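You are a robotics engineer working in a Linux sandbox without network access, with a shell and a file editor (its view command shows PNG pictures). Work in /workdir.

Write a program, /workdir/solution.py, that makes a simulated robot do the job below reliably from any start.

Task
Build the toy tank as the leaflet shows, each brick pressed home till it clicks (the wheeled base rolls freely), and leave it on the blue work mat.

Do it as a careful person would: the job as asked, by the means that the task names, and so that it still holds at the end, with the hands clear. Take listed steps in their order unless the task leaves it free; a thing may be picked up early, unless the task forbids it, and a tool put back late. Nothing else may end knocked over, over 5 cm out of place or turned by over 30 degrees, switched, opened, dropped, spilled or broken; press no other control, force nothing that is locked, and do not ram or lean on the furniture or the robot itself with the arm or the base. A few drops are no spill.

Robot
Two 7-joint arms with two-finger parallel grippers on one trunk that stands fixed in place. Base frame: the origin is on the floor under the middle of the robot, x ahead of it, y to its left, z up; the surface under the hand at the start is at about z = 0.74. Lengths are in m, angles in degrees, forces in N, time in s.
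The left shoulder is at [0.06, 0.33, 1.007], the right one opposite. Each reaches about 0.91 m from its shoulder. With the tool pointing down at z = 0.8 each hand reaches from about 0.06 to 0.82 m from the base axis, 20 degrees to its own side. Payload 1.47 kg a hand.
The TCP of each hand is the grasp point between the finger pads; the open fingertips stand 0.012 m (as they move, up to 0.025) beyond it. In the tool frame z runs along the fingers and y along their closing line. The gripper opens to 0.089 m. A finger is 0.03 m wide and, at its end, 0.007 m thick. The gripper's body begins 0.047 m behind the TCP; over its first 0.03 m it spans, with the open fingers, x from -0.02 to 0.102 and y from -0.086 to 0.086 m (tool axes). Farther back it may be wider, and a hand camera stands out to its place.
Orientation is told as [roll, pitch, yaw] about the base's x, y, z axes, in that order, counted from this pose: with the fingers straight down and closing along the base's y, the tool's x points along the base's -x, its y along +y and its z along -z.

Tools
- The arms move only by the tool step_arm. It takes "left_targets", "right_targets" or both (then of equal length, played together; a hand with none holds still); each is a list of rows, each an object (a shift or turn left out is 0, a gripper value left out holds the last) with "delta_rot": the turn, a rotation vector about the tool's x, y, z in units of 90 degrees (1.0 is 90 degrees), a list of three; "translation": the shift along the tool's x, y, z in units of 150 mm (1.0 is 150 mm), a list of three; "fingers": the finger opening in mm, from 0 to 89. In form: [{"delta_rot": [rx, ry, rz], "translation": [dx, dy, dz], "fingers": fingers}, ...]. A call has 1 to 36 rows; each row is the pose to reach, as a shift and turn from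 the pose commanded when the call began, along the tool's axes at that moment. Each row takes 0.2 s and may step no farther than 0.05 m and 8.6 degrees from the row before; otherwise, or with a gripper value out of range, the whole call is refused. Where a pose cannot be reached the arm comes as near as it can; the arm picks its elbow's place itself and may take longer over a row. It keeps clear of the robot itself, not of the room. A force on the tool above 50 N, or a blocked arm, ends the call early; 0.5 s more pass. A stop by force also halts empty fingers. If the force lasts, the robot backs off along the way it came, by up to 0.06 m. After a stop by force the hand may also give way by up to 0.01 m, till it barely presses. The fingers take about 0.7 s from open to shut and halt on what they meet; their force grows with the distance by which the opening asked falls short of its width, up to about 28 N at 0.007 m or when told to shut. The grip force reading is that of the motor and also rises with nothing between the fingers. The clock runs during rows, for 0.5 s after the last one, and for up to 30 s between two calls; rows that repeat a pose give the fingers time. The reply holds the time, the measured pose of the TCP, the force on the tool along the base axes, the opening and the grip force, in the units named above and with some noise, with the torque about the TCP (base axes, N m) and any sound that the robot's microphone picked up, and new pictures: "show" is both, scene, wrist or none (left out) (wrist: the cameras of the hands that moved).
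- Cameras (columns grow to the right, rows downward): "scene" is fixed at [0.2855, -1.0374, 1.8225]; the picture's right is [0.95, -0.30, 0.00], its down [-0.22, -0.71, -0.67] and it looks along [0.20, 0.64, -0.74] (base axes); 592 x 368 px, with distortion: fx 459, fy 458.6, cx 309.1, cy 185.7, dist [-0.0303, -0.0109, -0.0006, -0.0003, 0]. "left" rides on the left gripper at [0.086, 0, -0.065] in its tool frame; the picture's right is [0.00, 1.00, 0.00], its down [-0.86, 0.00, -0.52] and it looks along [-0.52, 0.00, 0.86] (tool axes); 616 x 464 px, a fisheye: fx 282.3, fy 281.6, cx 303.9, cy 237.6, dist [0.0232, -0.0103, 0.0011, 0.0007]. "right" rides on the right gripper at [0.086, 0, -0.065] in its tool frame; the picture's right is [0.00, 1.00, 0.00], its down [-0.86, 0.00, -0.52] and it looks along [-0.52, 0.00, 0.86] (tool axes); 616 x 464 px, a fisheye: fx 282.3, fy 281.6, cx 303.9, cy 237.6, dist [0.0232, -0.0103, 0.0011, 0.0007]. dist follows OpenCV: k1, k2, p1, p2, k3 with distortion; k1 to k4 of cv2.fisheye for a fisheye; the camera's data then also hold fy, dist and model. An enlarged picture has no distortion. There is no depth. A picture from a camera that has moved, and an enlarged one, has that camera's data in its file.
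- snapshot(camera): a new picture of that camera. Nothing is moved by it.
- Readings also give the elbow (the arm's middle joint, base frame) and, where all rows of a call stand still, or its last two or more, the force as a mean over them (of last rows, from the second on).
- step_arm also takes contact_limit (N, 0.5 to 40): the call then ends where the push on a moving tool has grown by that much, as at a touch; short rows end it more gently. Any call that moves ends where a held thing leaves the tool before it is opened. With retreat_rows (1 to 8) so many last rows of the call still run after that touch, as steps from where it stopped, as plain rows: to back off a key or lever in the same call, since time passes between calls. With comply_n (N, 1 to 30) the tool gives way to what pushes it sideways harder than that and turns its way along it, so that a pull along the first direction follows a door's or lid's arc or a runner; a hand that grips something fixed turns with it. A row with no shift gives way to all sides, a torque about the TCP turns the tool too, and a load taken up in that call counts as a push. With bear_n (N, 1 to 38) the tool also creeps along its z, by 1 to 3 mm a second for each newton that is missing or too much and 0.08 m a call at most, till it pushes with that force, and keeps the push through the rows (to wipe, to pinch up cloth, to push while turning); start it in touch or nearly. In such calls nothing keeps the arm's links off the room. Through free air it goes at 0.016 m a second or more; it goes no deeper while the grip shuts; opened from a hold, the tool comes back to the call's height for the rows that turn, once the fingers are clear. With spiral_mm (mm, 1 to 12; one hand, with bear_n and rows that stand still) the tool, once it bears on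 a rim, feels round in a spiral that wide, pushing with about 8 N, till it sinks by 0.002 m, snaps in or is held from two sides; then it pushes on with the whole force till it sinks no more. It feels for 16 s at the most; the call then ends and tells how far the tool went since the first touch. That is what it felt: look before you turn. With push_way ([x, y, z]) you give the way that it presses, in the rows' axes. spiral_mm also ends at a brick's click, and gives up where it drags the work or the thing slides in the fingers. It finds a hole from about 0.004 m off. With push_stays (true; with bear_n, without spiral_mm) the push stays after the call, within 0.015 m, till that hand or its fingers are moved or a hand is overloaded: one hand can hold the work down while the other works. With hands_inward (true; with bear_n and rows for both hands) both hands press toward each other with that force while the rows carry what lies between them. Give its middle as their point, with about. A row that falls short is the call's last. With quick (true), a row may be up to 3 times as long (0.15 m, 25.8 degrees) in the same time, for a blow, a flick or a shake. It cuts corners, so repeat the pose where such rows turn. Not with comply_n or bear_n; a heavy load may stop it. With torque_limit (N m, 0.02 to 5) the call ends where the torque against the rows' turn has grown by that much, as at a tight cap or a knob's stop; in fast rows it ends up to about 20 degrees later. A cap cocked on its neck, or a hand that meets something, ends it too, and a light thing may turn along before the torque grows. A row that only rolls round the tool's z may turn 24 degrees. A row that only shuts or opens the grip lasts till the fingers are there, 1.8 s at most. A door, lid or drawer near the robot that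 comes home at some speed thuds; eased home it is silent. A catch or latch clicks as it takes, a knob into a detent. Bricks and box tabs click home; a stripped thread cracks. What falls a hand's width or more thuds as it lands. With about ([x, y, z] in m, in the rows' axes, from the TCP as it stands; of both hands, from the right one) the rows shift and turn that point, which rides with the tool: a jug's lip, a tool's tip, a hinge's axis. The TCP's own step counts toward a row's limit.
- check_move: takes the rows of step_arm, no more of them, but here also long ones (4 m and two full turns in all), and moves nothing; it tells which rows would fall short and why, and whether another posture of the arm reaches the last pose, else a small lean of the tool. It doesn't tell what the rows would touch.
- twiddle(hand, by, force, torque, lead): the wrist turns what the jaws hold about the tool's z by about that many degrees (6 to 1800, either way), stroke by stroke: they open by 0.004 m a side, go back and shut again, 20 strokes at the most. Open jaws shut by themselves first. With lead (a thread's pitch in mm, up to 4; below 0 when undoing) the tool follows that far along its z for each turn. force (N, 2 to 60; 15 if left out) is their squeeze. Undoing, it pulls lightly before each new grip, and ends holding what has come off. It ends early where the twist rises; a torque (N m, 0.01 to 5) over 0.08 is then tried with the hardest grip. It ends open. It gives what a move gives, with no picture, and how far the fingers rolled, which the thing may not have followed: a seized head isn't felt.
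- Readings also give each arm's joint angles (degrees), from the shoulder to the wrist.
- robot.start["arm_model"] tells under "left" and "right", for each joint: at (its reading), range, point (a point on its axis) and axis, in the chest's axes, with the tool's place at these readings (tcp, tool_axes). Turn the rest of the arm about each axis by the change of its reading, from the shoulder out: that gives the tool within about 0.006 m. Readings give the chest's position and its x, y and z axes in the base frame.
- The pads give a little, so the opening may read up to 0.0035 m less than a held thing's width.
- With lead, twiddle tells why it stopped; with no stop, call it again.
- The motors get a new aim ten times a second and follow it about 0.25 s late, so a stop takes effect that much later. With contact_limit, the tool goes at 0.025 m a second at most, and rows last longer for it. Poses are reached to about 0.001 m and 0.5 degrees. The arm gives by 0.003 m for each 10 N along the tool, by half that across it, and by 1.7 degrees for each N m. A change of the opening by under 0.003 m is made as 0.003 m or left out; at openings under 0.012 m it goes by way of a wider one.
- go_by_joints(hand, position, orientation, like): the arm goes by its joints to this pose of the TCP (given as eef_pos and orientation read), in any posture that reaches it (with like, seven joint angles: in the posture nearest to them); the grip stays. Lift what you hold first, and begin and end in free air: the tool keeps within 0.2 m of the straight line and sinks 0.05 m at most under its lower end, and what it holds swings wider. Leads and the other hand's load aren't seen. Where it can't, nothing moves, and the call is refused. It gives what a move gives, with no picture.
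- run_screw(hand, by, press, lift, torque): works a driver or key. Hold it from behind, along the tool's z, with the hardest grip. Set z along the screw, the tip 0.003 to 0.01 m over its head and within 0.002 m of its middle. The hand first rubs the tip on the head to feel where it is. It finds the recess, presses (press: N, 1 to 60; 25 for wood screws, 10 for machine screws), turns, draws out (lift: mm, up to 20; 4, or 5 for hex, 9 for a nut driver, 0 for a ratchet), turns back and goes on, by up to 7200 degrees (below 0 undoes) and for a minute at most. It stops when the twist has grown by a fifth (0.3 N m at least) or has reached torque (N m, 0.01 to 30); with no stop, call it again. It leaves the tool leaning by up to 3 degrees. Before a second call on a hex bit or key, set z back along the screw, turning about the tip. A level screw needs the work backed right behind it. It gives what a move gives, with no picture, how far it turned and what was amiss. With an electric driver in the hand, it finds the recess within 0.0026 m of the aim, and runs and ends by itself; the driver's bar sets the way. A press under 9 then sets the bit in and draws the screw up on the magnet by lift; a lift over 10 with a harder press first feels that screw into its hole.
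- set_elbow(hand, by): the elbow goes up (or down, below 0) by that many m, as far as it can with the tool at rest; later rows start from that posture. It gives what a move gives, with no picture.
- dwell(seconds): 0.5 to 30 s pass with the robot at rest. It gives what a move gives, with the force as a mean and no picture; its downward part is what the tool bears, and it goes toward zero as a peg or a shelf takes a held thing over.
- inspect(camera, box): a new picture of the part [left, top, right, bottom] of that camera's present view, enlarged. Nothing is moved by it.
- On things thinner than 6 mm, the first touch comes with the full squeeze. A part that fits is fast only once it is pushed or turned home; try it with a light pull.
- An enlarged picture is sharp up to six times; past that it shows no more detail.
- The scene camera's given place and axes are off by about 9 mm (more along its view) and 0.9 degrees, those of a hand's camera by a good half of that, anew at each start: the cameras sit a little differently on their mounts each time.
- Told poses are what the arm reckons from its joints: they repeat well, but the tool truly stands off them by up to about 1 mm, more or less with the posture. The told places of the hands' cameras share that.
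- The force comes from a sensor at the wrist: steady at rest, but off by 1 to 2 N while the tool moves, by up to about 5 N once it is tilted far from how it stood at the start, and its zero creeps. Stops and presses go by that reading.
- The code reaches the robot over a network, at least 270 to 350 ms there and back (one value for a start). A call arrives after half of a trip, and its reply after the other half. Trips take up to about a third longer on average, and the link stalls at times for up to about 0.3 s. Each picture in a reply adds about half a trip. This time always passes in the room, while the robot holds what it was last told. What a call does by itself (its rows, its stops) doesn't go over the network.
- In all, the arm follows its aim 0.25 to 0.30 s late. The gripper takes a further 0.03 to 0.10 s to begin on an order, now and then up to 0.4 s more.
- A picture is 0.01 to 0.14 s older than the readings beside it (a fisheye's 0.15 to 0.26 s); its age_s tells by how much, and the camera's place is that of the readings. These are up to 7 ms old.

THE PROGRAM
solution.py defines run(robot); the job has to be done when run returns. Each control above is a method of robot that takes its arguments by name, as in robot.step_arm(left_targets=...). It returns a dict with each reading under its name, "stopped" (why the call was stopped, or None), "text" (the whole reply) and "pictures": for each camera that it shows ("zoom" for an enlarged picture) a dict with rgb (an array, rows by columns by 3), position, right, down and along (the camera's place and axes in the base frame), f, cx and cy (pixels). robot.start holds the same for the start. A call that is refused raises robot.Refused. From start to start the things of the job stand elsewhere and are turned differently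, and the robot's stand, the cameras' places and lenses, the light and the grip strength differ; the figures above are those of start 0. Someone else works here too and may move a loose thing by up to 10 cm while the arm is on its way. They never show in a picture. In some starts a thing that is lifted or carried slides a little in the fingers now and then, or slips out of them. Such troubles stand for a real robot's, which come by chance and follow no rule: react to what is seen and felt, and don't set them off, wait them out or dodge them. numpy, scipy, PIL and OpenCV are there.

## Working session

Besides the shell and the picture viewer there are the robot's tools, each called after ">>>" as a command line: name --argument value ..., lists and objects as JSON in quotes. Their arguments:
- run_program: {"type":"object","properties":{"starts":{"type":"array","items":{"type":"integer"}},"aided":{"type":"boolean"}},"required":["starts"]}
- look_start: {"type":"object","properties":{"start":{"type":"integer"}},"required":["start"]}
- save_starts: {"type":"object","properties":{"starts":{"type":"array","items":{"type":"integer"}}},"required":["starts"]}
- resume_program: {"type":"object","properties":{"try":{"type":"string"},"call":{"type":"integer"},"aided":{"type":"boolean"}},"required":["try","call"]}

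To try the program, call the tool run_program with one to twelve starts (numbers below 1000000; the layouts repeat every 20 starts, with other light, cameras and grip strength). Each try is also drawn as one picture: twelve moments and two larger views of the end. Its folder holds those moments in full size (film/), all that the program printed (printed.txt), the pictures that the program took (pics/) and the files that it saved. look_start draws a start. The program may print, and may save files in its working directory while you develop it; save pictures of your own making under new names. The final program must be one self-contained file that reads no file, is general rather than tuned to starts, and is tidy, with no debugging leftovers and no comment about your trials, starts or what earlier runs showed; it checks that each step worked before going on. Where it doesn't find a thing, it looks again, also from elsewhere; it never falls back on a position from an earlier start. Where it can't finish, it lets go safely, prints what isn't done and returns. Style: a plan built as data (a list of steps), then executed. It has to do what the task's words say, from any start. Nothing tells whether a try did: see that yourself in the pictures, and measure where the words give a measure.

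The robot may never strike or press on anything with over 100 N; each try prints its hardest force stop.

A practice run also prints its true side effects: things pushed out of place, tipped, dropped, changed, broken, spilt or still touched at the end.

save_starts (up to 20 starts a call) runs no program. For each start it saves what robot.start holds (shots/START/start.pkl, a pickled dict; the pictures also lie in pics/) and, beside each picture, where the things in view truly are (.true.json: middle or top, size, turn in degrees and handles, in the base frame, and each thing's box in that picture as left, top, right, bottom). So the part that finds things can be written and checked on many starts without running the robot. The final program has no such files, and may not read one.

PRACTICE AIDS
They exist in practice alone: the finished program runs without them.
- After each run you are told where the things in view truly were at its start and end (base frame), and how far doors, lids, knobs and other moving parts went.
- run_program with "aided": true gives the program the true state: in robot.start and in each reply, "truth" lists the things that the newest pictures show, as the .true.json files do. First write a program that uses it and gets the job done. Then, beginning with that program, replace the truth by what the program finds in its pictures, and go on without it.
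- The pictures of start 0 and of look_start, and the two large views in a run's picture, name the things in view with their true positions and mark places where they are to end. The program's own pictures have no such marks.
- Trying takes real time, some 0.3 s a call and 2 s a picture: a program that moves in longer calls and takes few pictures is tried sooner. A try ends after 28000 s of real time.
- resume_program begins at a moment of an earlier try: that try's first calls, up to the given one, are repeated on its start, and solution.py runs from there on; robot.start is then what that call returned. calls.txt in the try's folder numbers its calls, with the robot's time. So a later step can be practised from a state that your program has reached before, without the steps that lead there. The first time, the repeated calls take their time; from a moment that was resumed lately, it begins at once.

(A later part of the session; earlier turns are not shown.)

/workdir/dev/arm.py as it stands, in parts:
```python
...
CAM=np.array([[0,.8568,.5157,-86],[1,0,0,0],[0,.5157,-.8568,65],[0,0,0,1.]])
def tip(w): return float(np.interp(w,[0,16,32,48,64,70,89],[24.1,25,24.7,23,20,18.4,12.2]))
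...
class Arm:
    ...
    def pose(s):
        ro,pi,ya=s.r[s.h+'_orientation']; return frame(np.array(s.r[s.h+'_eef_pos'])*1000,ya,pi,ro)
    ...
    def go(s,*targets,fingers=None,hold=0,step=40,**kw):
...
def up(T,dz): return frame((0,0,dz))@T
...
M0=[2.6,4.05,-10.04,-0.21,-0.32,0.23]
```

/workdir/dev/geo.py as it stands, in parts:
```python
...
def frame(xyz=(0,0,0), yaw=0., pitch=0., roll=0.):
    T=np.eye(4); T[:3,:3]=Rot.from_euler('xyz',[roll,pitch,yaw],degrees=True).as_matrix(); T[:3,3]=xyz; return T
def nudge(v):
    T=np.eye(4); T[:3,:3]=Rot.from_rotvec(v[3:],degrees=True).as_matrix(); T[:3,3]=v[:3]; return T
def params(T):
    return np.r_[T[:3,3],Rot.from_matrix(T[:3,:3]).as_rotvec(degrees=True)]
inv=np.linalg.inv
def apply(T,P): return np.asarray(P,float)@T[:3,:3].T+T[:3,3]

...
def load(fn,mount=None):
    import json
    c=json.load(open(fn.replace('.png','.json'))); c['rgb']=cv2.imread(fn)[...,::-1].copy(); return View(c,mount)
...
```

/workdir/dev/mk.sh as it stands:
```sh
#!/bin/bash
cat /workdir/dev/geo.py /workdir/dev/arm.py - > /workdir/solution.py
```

View /tmp/m.png

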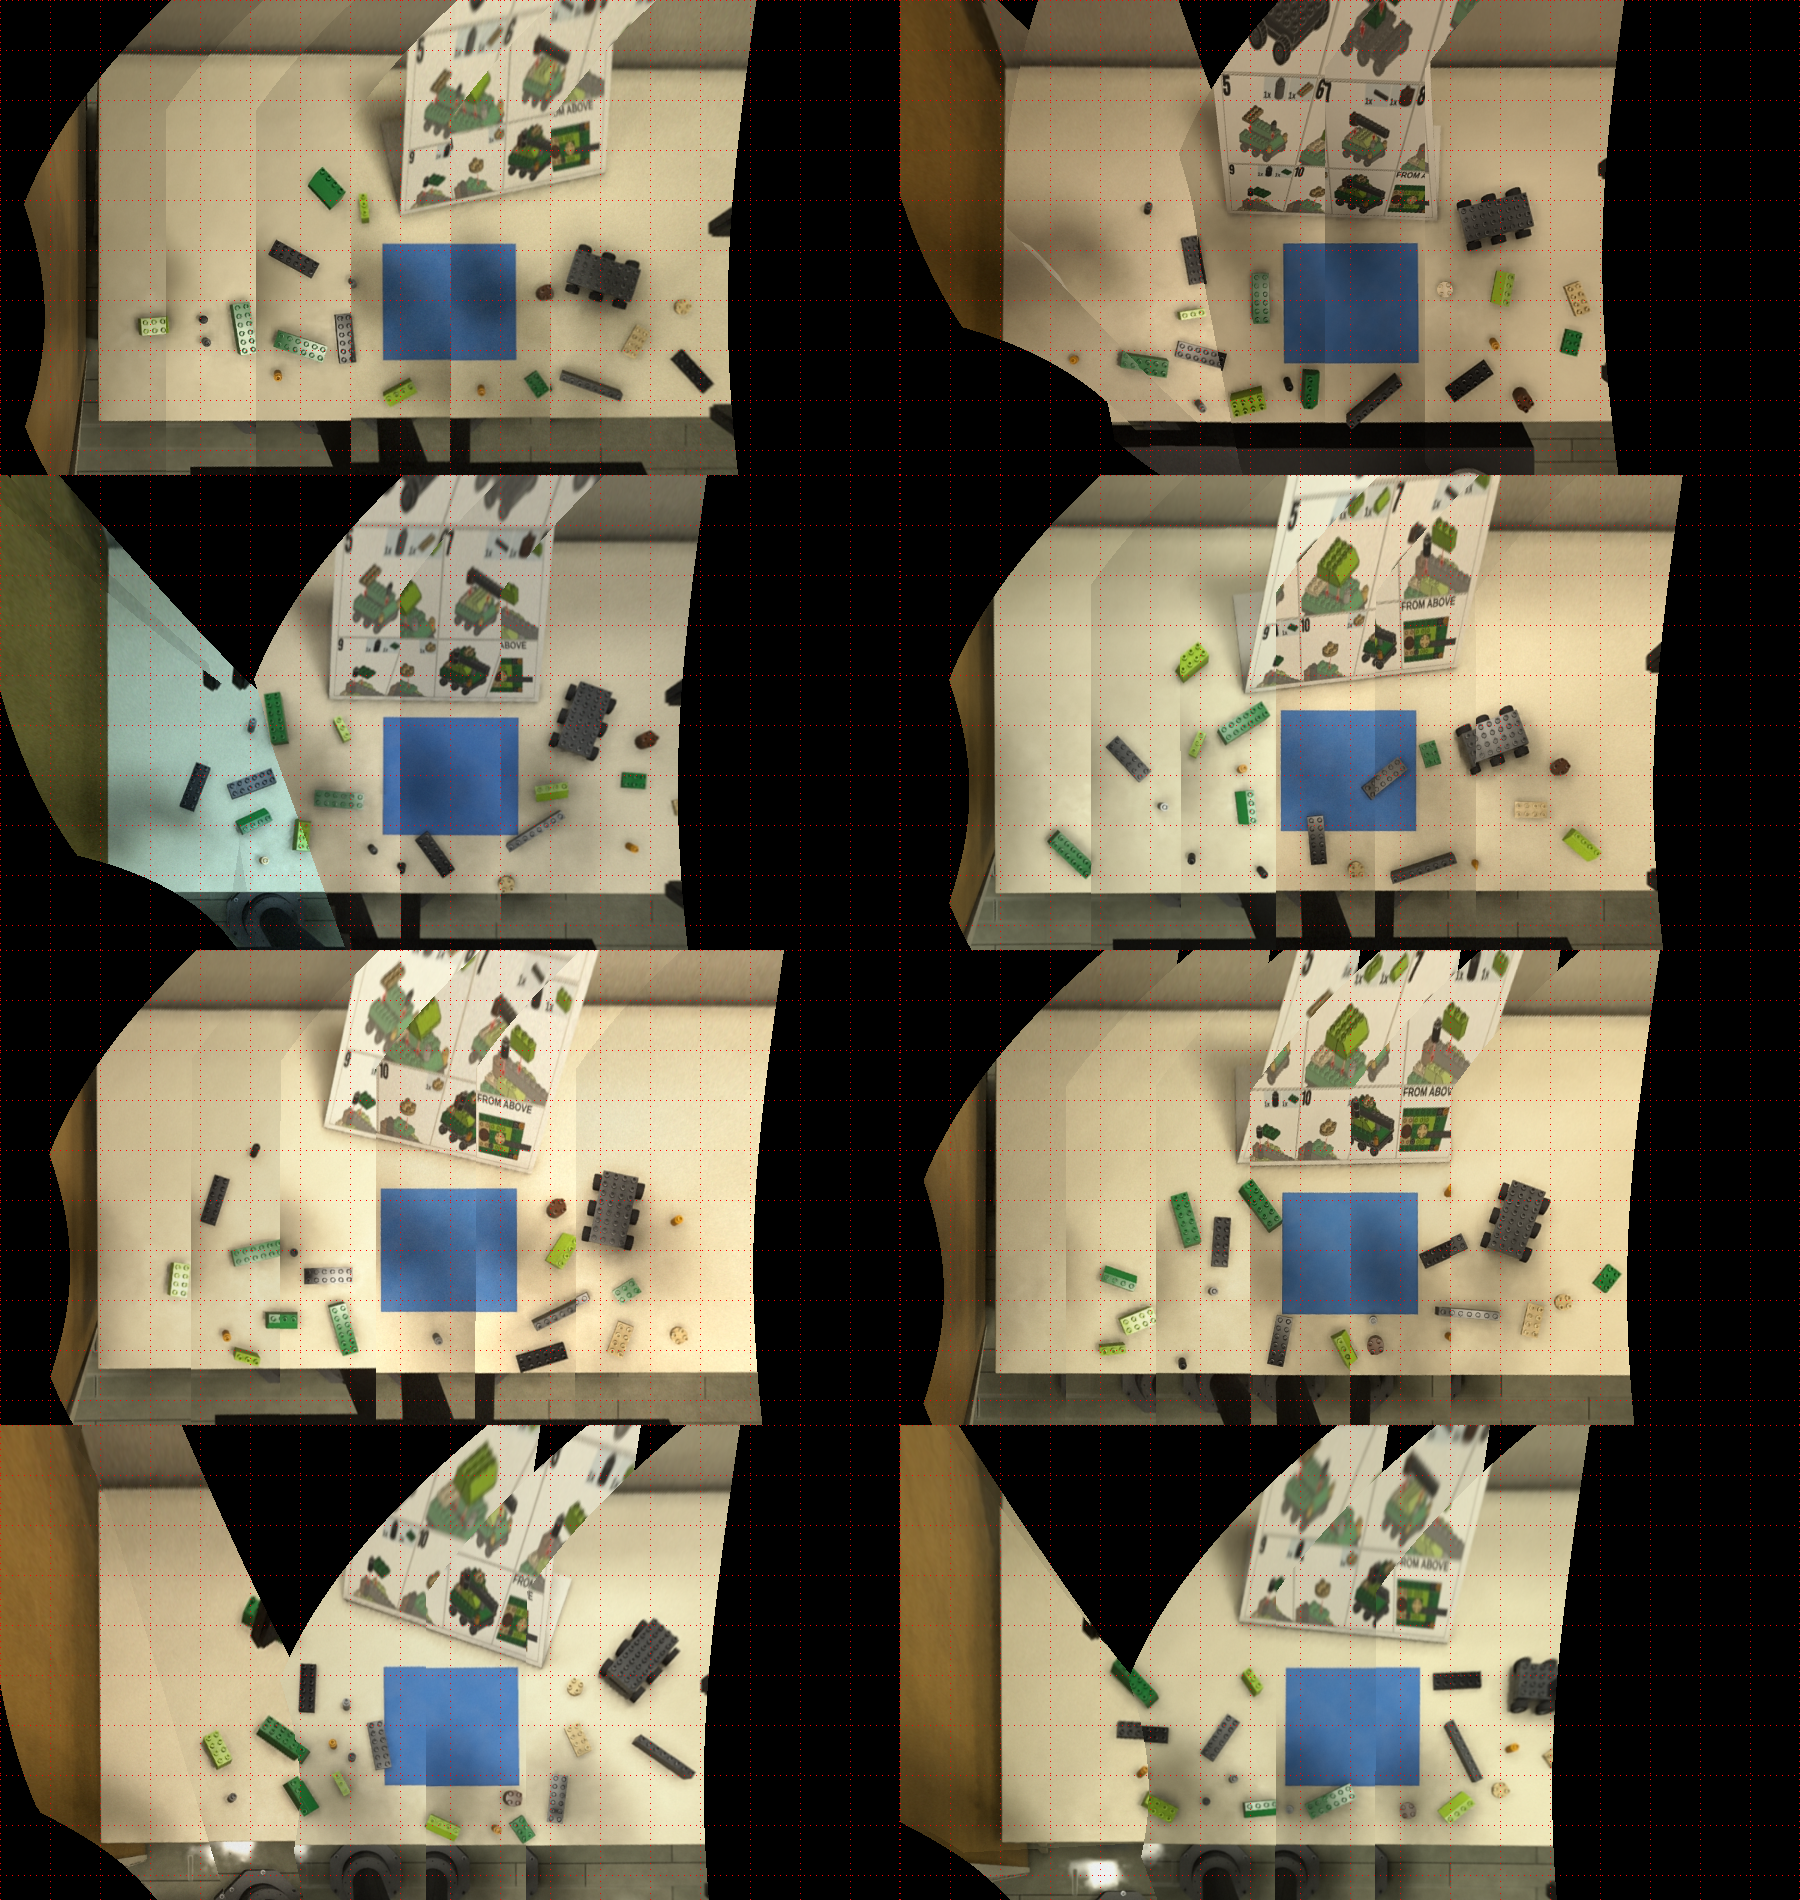

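```bash
cd /workdir
dev/mk.sh <<'E'
import pickle
def run(robot):
    a=Arm(robot,'right'); out={}
    az=27.; S=np.array([60,-330,0.])
    R=frame((60,-330,0),az)
    for name,r,yaw in (('a',560,-90),):
        G=R@frame((r,0,830),yaw)
        a.go(up(G,60),G,hold=3,fingers=32)
        for ax,d in (('t',(0,1,0)),('r',(1,0,0)),('z',(0,0,1))):
            d=R[:3,:3]@np.array(d,float); L=[]
            for s in list(np.arange(0,3.01,.15))+list(np.arange(2.85,-.01,-.15)):
                a.go(frame(d*s)@G,hold=1); P=a.pose()
                L.append(np.r_[s,R[:3,:3].T@(P[:3,3]-G[:3,3]),params(inv(G)@P)[3:],a.r['right_joint angles']])
            out[name+ax]=np.array(L)
    pickle.dump(out,open('out.pkl','wb')); print(a.r['text'])
E
```

```text
(no output)
```

>>> run_program --starts '[0]'

```text
start 0: the program ran to its end; ended at 153 s after 124 calls; force stops 0; side effects: none; picture: runs/017_start0/film.png
truly, at the start (base frame, m): blue work mat top [0.55, -0.05, 0.742], turned -90.0 degrees; dark grey wheeled base middle [0.597, -0.353, 0.758], turned -108.0 degrees; black two-by-six building plate middle [0.627, 0.261, 0.745], turned -118.0 degrees; black two-by-six building plate middle [0.474, 0.16, 0.745], turned -174.0 degrees; black two-by-six building plate middle [0.407, -0.54, 0.745], turned -137.0 degrees; green two-by-six brick middle [0.494, 0.366, 0.752], turned 10.0 degrees; green two-by-six brick middle [0.46, 0.25, 0.752], turned -108.0 degrees; yellow round brick middle [0.404, 0.291, 0.752], turned 81.0 degrees; yellow round brick middle [0.372, -0.111, 0.752], turned 147.0 degrees; green two-by-four sloped brick middle [0.758, 0.2, 0.752], turned 133.0 degrees; beige two-by-four building plate middle [0.468, -0.423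, 0.745], turned 150.0 degrees; grey round brick middle [0.586, 0.146, 0.752], turned -159.0 degrees; light green two-by-four sloped brick middle [0.365, 0.051, 0.752], turned -152.0 degrees; light green two-by-four brick middle [0.499, 0.54, 0.752], turned -86.0 degrees; brown round brick middle [0.567, -0.241, 0.752], turned 120.0 degrees; dark grey one-by-eight brick middle [0.383, -0.33, 0.752], turned 70.0 degrees
truly, at the end (base frame, m): blue work mat top [0.55, -0.05, 0.742], turned -90.0 degrees; dark grey wheeled base middle [0.597, -0.353, 0.758], turned -108.0 degrees; black two-by-six building plate middle [0.627, 0.261, 0.745], turned -118.0 degrees; black two-by-six building plate middle [0.474, 0.16, 0.745], turned -174.0 degrees; black two-by-six building plate middle [0.407, -0.54, 0.745], turned -137.0 degrees; green two-by-six brick middle [0.494, 0.366, 0.752], turned 10.0 degrees; green two-by-six brick middle [0.46, 0.25, 0.752], turned -108.0 degrees; yellow round brick middle [0.404, 0.291, 0.752], turned 81.0 degrees; yellow round brick middle [0.372, -0.111, 0.752], turned 147.0 degrees; green two-by-four sloped brick middle [0.758, 0.2, 0.752], turned 133.0 degrees; beige two-by-four building plate middle [0.468, -0.423, 0.745], turned 150.0 degrees; grey round brick middle [0.586, 0.146, 0.752], turned -159.0 degrees; light green two-by-four sloped brick middle [0.365, 0.051, 0.752], turned -152.0 degrees; light green two-by-four brick middle [0.499, 0.54, 0.752], turned -86.0 degrees; brown round brick middle [0.567, -0.241, 0.752], turned 120.0 degrees; dark grey one-by-eight brick middle [0.383, -0.33, 0.752], turned 70.0 degrees
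time: 152.4
left_eef_pos: [0.4755, 0.4073, 1.0468]
left_orientation: [0.0, 0.0, 0.1]
left_contact_force: [0.0, 0.1, -0.2]
left_ft_torque: [-0.02, 0.0, 0.01]
left_width: 0.0887
left_grip_force: 0.1
left_joint angles: [-63.1, -16.7, 46.1, 115.2, 12.3, 76.8, 159.0]
left_elbow: [0.071, 0.2691, 1.298]
right_eef_pos: [0.5586, -0.075, 0.8301]
right_orientation: [0.1, -0.1, -63.1]
right_contact_force: [-0.1, 0.0, 0.0]
right_ft_torque: [-0.02, -0.01, 0.01]
right_width: 0.0325
right_grip_force: 0.1
right_joint angles: [20.5, 26.4, 7.4, 105.5, -4.6, 48.3, -86.7]
right_elbow: [0.2231, -0.262, 1.246]
right joints allow a turn about the tool's z of: [300.0, -120.0]
chest position: [-0.0001, 0.0001, 1.007]
chest axes: [[1.0, 0.0, 0.0], [0.0, 1.0, 0.0], [0.0, 0.0, 1.0]]
```

```bash
cd /workdir; python -c "import matplotlib" ; cat > /tmp/a.py <<'E'
import pickle,numpy as np
np.set_printoptions(precision=2,suppress=True,linewidth=170)
o=pickle.load(open('runs/017_start0/out.pkl','rb'))
for k,L in o.items():
    print(k)
    last=None
    for l in L:
        if last is None or np.abs(l[1:4]-last[1:4]).max()>0.12: print(' '.join('%.2f'%x for x in l[:4]),'|',' '.join('%.1f'%x for x in l[4:7]),'|',' '.join('%.1f'%x for x in l[7:])); last=l
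E
python /tmp/a.py
```

```text
at
0.00 -0.83 0.05 0.10 | 0.1 -0.1 -0.1 | 20.5 26.2 7.3 105.7 -4.5 48.3 -86.8
0.60 -0.24 0.98 -0.10 | 0.1 -0.1 -0.1 | 20.6 26.4 7.3 105.5 -4.5 48.3 -86.7
1.50 -0.82 1.61 0.20 | 0.1 -0.1 -0.1 | 20.6 26.2 7.4 105.7 -4.5 48.3 -86.6
1.80 0.03 2.19 0.00 | 0.1 -0.1 -0.1 | 20.7 26.4 7.4 105.5 -4.6 48.3 -86.6
3.00 -0.76 3.04 0.10 | 0.1 -0.1 -0.1 | 20.7 26.2 7.4 105.7 -4.6 48.3 -86.5
2.40 -0.06 2.23 0.00 | 0.1 -0.1 -0.1 | 20.7 26.4 7.4 105.5 -4.6 48.3 -86.6
1.20 -0.82 1.61 0.10 | 0.1 -0.1 -0.1 | 20.6 26.2 7.4 105.7 -4.5 48.3 -86.6
0.60 -0.02 0.76 0.20 | 0.1 -0.1 -0.1 | 20.5 26.4 7.4 105.5 -4.6 48.3 -86.7
ar
0.00 0.02 0.85 0.20 | 0.1 -0.1 -0.1 | 20.5 26.4 7.4 105.5 -4.6 48.3 -86.7
0.90 0.78 0.13 0.00 | 0.1 -0.1 -0.1 | 20.5 26.5 7.3 105.3 -4.6 48.4 -86.8
1.05 0.73 0.26 0.10 | 0.1 -0.1 -0.1 | 20.5 26.5 7.3 105.3 -4.6 48.4 -86.8
1.50 1.54 0.97 -0.10 | 0.1 -0.1 -0.1 | 20.6 26.6 7.4 105.1 -4.6 48.5 -86.7
1.65 1.41 0.93 0.00 | 0.1 -0.1 -0.1 | 20.6 26.6 7.4 105.1 -4.6 48.5 -86.7
2.55 2.12 0.12 -0.20 | 0.1 -0.1 -0.1 | 20.5 26.7 7.3 104.9 -4.6 48.5 -86.8
1.95 1.46 1.02 0.20 | 0.1 -0.1 -0.1 | 20.6 26.6 7.4 105.1 -4.6 48.5 -86.7
1.05 0.64 0.08 0.00 | 0.1 -0.1 -0.1 | 20.5 26.5 7.4 105.3 -4.6 48.4 -86.8
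0.75 -0.11 0.80 0.10 | 0.1 -0.1 -0.1 | 20.5 26.4 7.4 105.5 -4.6 48.3 -86.7
az
0.00 -0.02 0.76 0.00 | 0.1 -0.1 -0.1 | 20.5 26.4 7.4 105.5 -4.6 48.3 -86.7
1.20 -0.29 0.89 1.30 | 0.1 -0.1 -0.1 | 20.5 26.3 7.4 105.5 -4.6 48.5 -86.7
1.35 -0.29 0.89 1.10 | 0.1 -0.1 -0.1 | 20.5 26.3 7.4 105.5 -4.6 48.5 -86.7
2.40 -0.11 1.03 2.00 | 0.1 -0.1 -0.1 | 20.5 26.2 7.4 105.4 -4.5 48.6 -86.7
2.55 -0.11 1.03 1.80 | 0.1 -0.1 -0.1 | 20.5 26.2 7.4 105.4 -4.5 48.6 -86.7
1.95 0.07 0.94 0.80 | 0.1 -0.1 -0.1 | 20.5 26.3 7.4 105.5 -4.6 48.5 -86.7
1.80 0.07 0.94 1.00 | 0.1 -0.1 -0.1 | 20.5 26.3 7.4 105.5 -4.6 48.5 -86.7
0.60 -0.11 0.80 0.00 | 0.1 -0.1 -0.1 | 20.5 26.4 7.4 105.5 -4.6 48.3 -86.7
0.45 0.02 0.85 0.10 | 0.1 -0.1 -0.1 | 20.5 26.4 7.4 105.5 -4.6 48.3 -86.7Traceback (most recent call last):
  File "<string>", line 1, in <module>
    import matplotlib
ModuleNotFoundError: No module named 'matplotlib'
```

```bash
cd /workdir
cat > /tmp/a.py <<'E'
import json,numpy as np,glob
for s in range(20):
    th={}
    for f in glob.glob(f'shots/{s}/pics/*.true.json'):
        for t in json.load(open(f))['things']: th[(t['name'],tuple(t.get('centre',t.get('top'))))]=t
    m=np.array([t['top'] for t in th.values() if 'mat' in t['name']][0])
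    out=[];P=[]
    for t in th.values():
        if 'centre' not in t: continue
        p=np.array(t['centre']); P.append(p-m)
        d=[np.hypot(p[0]-.06,p[1]-y) for y in(.33,-.33)]; i=int(np.argmin(d)); az=np.degrees(np.arctan2(p[1]-(.33,-.33)[i],p[0]-.06))
        if min(d)>0.68: out.append('%s %s r=%.0f rel=%.0f dx,dy=%.0f,%.0f'%(t['name'][:28],'LR'[i],min(d)*1000,(t['yaw']-az+90)%180-90,*(p-m)[:2]*1000))
    P=np.array(P)
    print(s,m[:2],len(P),'dx %.2f %.2f dy %.2f %.2f'%(P[:,0].min(),P[:,0].max(),P[:,1].min(),P[:,1].max()),'minr %.0f'%min(1000*np.hypot(p[0]+m[0]-.06,abs(p[1]+m[1])-.33) for p in P),out)
E
python /tmp/a.py
```

```text
0 [ 0.55 -0.05] 15 dx -0.19 0.21 dy -0.49 0.59 minr 323 ['green two-by-four sloped bri L r=710 rel=-36 dx,dy=208,250']
1 [0.6 0. ] 15 dx -0.19 0.11 dy -0.45 0.47 minr 357 []
2 [ 0.45 -0.1 ] 15 dx -0.20 0.16 dy -0.45 0.55 minr 228 []
3 [ 0.55 -0.15] 15 dx -0.17 0.11 dy -0.48 0.52 minr 332 []
4 [0.55 0.  ] 15 dx -0.19 0.21 dy -0.46 0.55 minr 316 ['light green two-by-four bric L r=696 rel=-48 dx,dy=206,307']
5 [ 0.45 -0.15] 15 dx -0.20 0.11 dy -0.46 0.49 minr 202 []
6 [0.55 0.  ] 15 dx -0.21 0.10 dy -0.45 0.54 minr 318 []
7 [ 0.6 -0.1] 15 dx -0.18 0.15 dy -0.49 0.58 minr 356 ['beige two-by-four building p R r=692 rel=83 dx,dy=151,-268']
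8 [ 0.5 -0.1] 15 dx -0.21 0.15 dy -0.44 0.50 minr 289 []
9 [ 0.6  -0.05] 15 dx -0.18 0.12 dy -0.36 0.46 minr 388 []
10 [ 0.5 -0.1] 15 dx -0.20 0.13 dy -0.49 0.45 minr 245 []
11 [ 0.5 -0.2] 15 dx -0.19 0.10 dy -0.48 0.52 minr 276 []
12 [ 0.65 -0.1 ] 15 dx -0.21 0.20 dy -0.42 0.46 minr 411 ['dark grey wheeled base R r=722 rel=-31 dx,dy=119,-369', 'black two-by-six building pl L r=681 rel=9 dx,dy=76,289', 'green two-by-six brick L r=790 rel=67 dx,dy=197,359']
13 [ 0.55 -0.15] 15 dx -0.22 0.11 dy -0.43 0.47 minr 271 []
14 [ 0.55 -0.15] 15 dx -0.20 0.17 dy -0.36 0.52 minr 299 []
15 [ 0.6  -0.05] 15 dx -0.21 0.07 dy -0.44 0.47 minr 326 []
16 [ 0.6 -0.1] 15 dx -0.19 0.21 dy -0.48 0.48 minr 367 ['black two-by-six building pl L r=768 rel=6 dx,dy=208,255']
17 [ 0.55 -0.1 ] 15 dx -0.20 0.17 dy -0.43 0.45 minr 341 []
18 [ 0.5 -0.1] 15 dx -0.22 0.12 dy -0.41 0.45 minr 287 []
19 [ 0.65 -0.2 ] 15 dx -0.17 0.09 dy -0.41 0.43 minr 421 ['dark grey wheeled base R r=704 rel=-74 dx,dy=70,-376', 'black two-by-six building pl R r=686 rel=-80 dx,dy=92,-208']
```

```bash
cd /workdir; df -h . | tail -1; du -sh runs; ls runs/016_start0/pics | head -30; cat runs/016_start0/pics/005_zoom.json; cat > /tmp/a.py <<'E'
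import pickle,numpy as np,cv2
o=pickle.load(open('runs/016_start0/out.pkl','rb'))
ims=[cv2.resize((255*(p['rgb']/255.)**.5).astype(np.uint8),(int(p['rgb'].shape[1]*420/p['rgb'].shape[0]),420)) for k,h,H,w,p,j in o if k=='fingers' and h=='right']
print([i.shape for i in ims])
cv2.imwrite('/tmp/m.png',np.hstack(ims)[...,::-1])
E
python /tmp/a.py; ls runs/00[2-8]*/ | head -80 | tr '\n' ' '
```

```text
/dev/vda        252G  1.8G   80G   3% /
298M	runs
000_left.json
000_left.png
000_right.json
000_right.png
000_scene.json
000_scene.png
001_right.json
001_right.png
002_right.json
002_right.png
004_right.json
004_right.png
006_zoom.json
006_zoom.png
009_zoom.json
009_zoom.png
011_left.json
011_left.png
014_zoom.json
014_zoom.png
016_zoom.json
016_zoom.png
017_left.json
017_left.png
019_left.json
019_left.png
022_scene.json
022_scene.png
[(420, 420, 3), (420, 420, 3)]
runs/002_start1/: pics  runs/003_start0/: calls.txt film film.png pics printed.txt solution.py  runs/004_start0/: calls.txt film film.png panel01.png panel02.png panel03.png panel04.png panel05.png panel06.png panel07.png panel08.png panel09.png panel10.png panel11.png panel12.png pics printed.txt solution.py  runs/005_start0/: calls.txt film film.png pics printed.txt solution.py  runs/006_start0/: calls.txt film film.png pics printed.txt solution.py  runs/007_start0/: a0.png a1.png a2.png a3.png a4.png calls.txt film film.png pics printed.txt solution.py  runs/008_start0/: a0.png a1.png a2.png calls.txt film film.png pics printed.txt solution.py cat: runs/016_start0/pics/005_zoom.json: No such file or directory
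```

View /tmp/m.png

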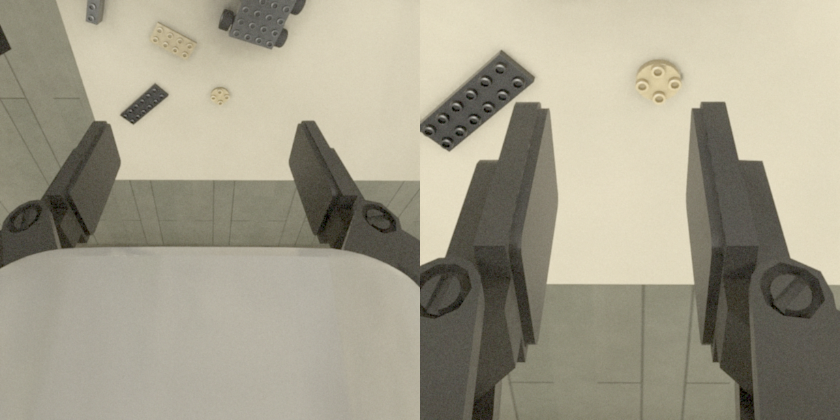

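```bash
cd /workdir; cat > /tmp/a.py <<'E'
import pickle,numpy as np,cv2
exec(open('dev/geo.py').read()); exec(open('dev/arm.py').read())
o=pickle.load(open('runs/016_start0/out.pkl','rb'))
Z=[(w,p) for k,h,H,w,p,j in o if k=='fingers' and h=='right']
C=CAM@nudge(np.array(M0))
def ray(i,u,v):
    p=Z[i][1]; s=616/420; d=np.array([((u+.5)*s-.5-p['cx'])/p['f'],((v+.5)*s-.5-p['cy'])/p['f'],1]); return C[:3,:3]@d
def tri(a,b):
    # same finger point in the two openings
    sg=1 if a[0]>210 else -1
    d=np.array([0,sg*(Z[0][0]-Z[1][0])/2,tip(Z[1][0])-tip(Z[0][0])])
    r0,r1=ray(0,*a),ray(1,b[0]-420,b[1]); t=np.linalg.lstsq(np.c_[r0,-r1],d,rcond=None)[0]
    P=C[:3,3]+r1*t[1]; print(P[0].round(1),(abs(P[1])-Z[1][0]/2).round(1),(P[2]+tip(Z[1][0])).round(1),np.linalg.norm(r0*t[0]-r1*t[1]-d).round(1))
tri((314,121),(725,102)); tri((335,149),(762,161)); tri((377,217),(794,290)); tri((22,217),(445,290))
for u,v in((725,102),(762,161),(738,161),(757,246),(820,275),(840,330)):
    r=ray(1,u-420,v); print(u,v,[ (lambda P:(x,(P[1]-15).round(1),(P[2]+24.7).round(1)))(C[:3,3]+r*(x-C[0,3])/r[0]) for x in(-16,-12,-9,-6)])
E
python /tmp/a.py
```

```text
-15.6 6.8 3.1 0.4
-9.2 13.2 14.3 0.4
-11.7 11.6 45.5 0.2
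-16.8 8.9 49.0 0.6
725 102 [(-16, np.float64(6.9), np.float64(3.7)), (-12, np.float64(8.0), np.float64(-1.7)), (-9, np.float64(8.8), np.float64(-5.7)), (-6, np.float64(9.6), np.float64(-9.8))]
762 161 [(-16, np.float64(11.1), np.float64(21.7)), (-12, np.float64(12.5), np.float64(17.4)), (-9, np.float64(13.4), np.float64(14.1)), (-6, np.float64(14.4), np.float64(10.8))]
738 161 [(-16, np.float64(6.8), np.float64(21.7)), (-12, np.float64(7.8), np.float64(17.3)), (-9, np.float64(8.6), np.float64(14.0)), (-6, np.float64(9.4), np.float64(10.7))]
757 246 [(-16, np.float64(6.6), np.float64(40.8)), (-12, np.float64(7.7), np.float64(37.5)), (-9, np.float64(8.5), np.float64(35.0)), (-6, np.float64(9.3), np.float64(32.5))]
820 275 [(-16, np.float64(14.9), np.float64(46.0)), (-12, np.float64(16.4), np.float64(43.0)), (-9, np.float64(17.5), np.float64(40.7)), (-6, np.float64(18.7), np.float64(38.5))]
840 330 [(-16, np.float64(15.1), np.float64(54.6)), (-12, np.float64(16.6), np.float64(52.1)), (-9, np.float64(17.8), np.float64(50.1)), (-6, np.float64(18.9), np.float64(48.2))]
```

```bash
cd /workdir; cat > /tmp/a.py <<'E'
import pickle,numpy as np,cv2,json,sys
exec(open('dev/geo.py').read()); exec(open('dev/arm.py').read())
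def fish(pic,C,P):
    q=apply(inv(C),P); r=np.hypot(q[...,0],q[...,1])+1e-9; th=np.arctan2(r,q[...,2]); k=pic['dist']
    td=th*(1+k[0]*th**2+k[1]*th**4+k[2]*th**6+k[3]*th**8)
    return np.stack([pic['cx']+pic['f']*td*q[...,0]/r,pic['cy']+pic['fy']*td*q[...,1]/r],-1).astype(np.float32),th
disc=lambda n: cv2.getStructuringElement(cv2.MORPH_ELLIPSE,(n,n))
ims=[]
for s in (0,2,3,4,6,9,12,19):
    o=pickle.load(open(f'runs/016_start{s}/out.pkl','rb'))
    W=[x for x in o if x[0]=='wide']
    for k,h,H,w,pic,j in (W[1],W[4]):
        L=cv2.GaussianBlur(np.log(pic['rgb'].astype(np.float32)+20),(0,0),1.0)
        g=np.sqrt((cv2.Sobel(L,cv2.CV_32F,1,0)**2+cv2.Sobel(L,cv2.CV_32F,0,1)**2).mean(2))/8
        med=np.median(g[:300,150:466]); print(s,h,med)
        thr=max(0.014,3.5*med)
        smooth=(g<thr).astype(np.uint8); smooth=cv2.morphologyEx(smooth,cv2.MORPH_OPEN,disc(3))
        n,lab,st,_=cv2.connectedComponentsWithStats(smooth,connectivity=4)
        bg=(st[:,4]>1500)[lab]&(lab>0)
        fg=cv2.morphologyEx((~bg).astype(np.uint8),cv2.MORPH_OPEN,disc(11))
        im=pic['rgb'].copy(); im[~bg]=im[~bg]*0.6+(0,0,100)
        cv2.drawContours(im,cv2.findContours(fg,cv2.RETR_LIST,cv2.CHAIN_APPROX_NONE)[0],-1,(255,0,0),1)
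        ims.append(im[:330,60:556])
W=np.vstack([np.hstack(ims[i:i+4]) for i in range(0,len(ims),4)])
cv2.imwrite('/tmp/m.png',W[...,::-1])
E
python /tmp/a.py | tr '\n' ' '
```

```text
0 right 0.0074606044 0 left 0.0038105308 2 right 0.005044085 2 left 0.004391628 3 right 0.0069275466 3 left 0.0071545728 4 right 0.00638695 4 left 0.003241402 6 right 0.006662959 6 left 0.0043299478 9 right 0.005560708 9 left 0.004878288 12 right 0.0052805003 12 left 0.006259146 19 right 0.00548465 19 left 0.006870761 
```

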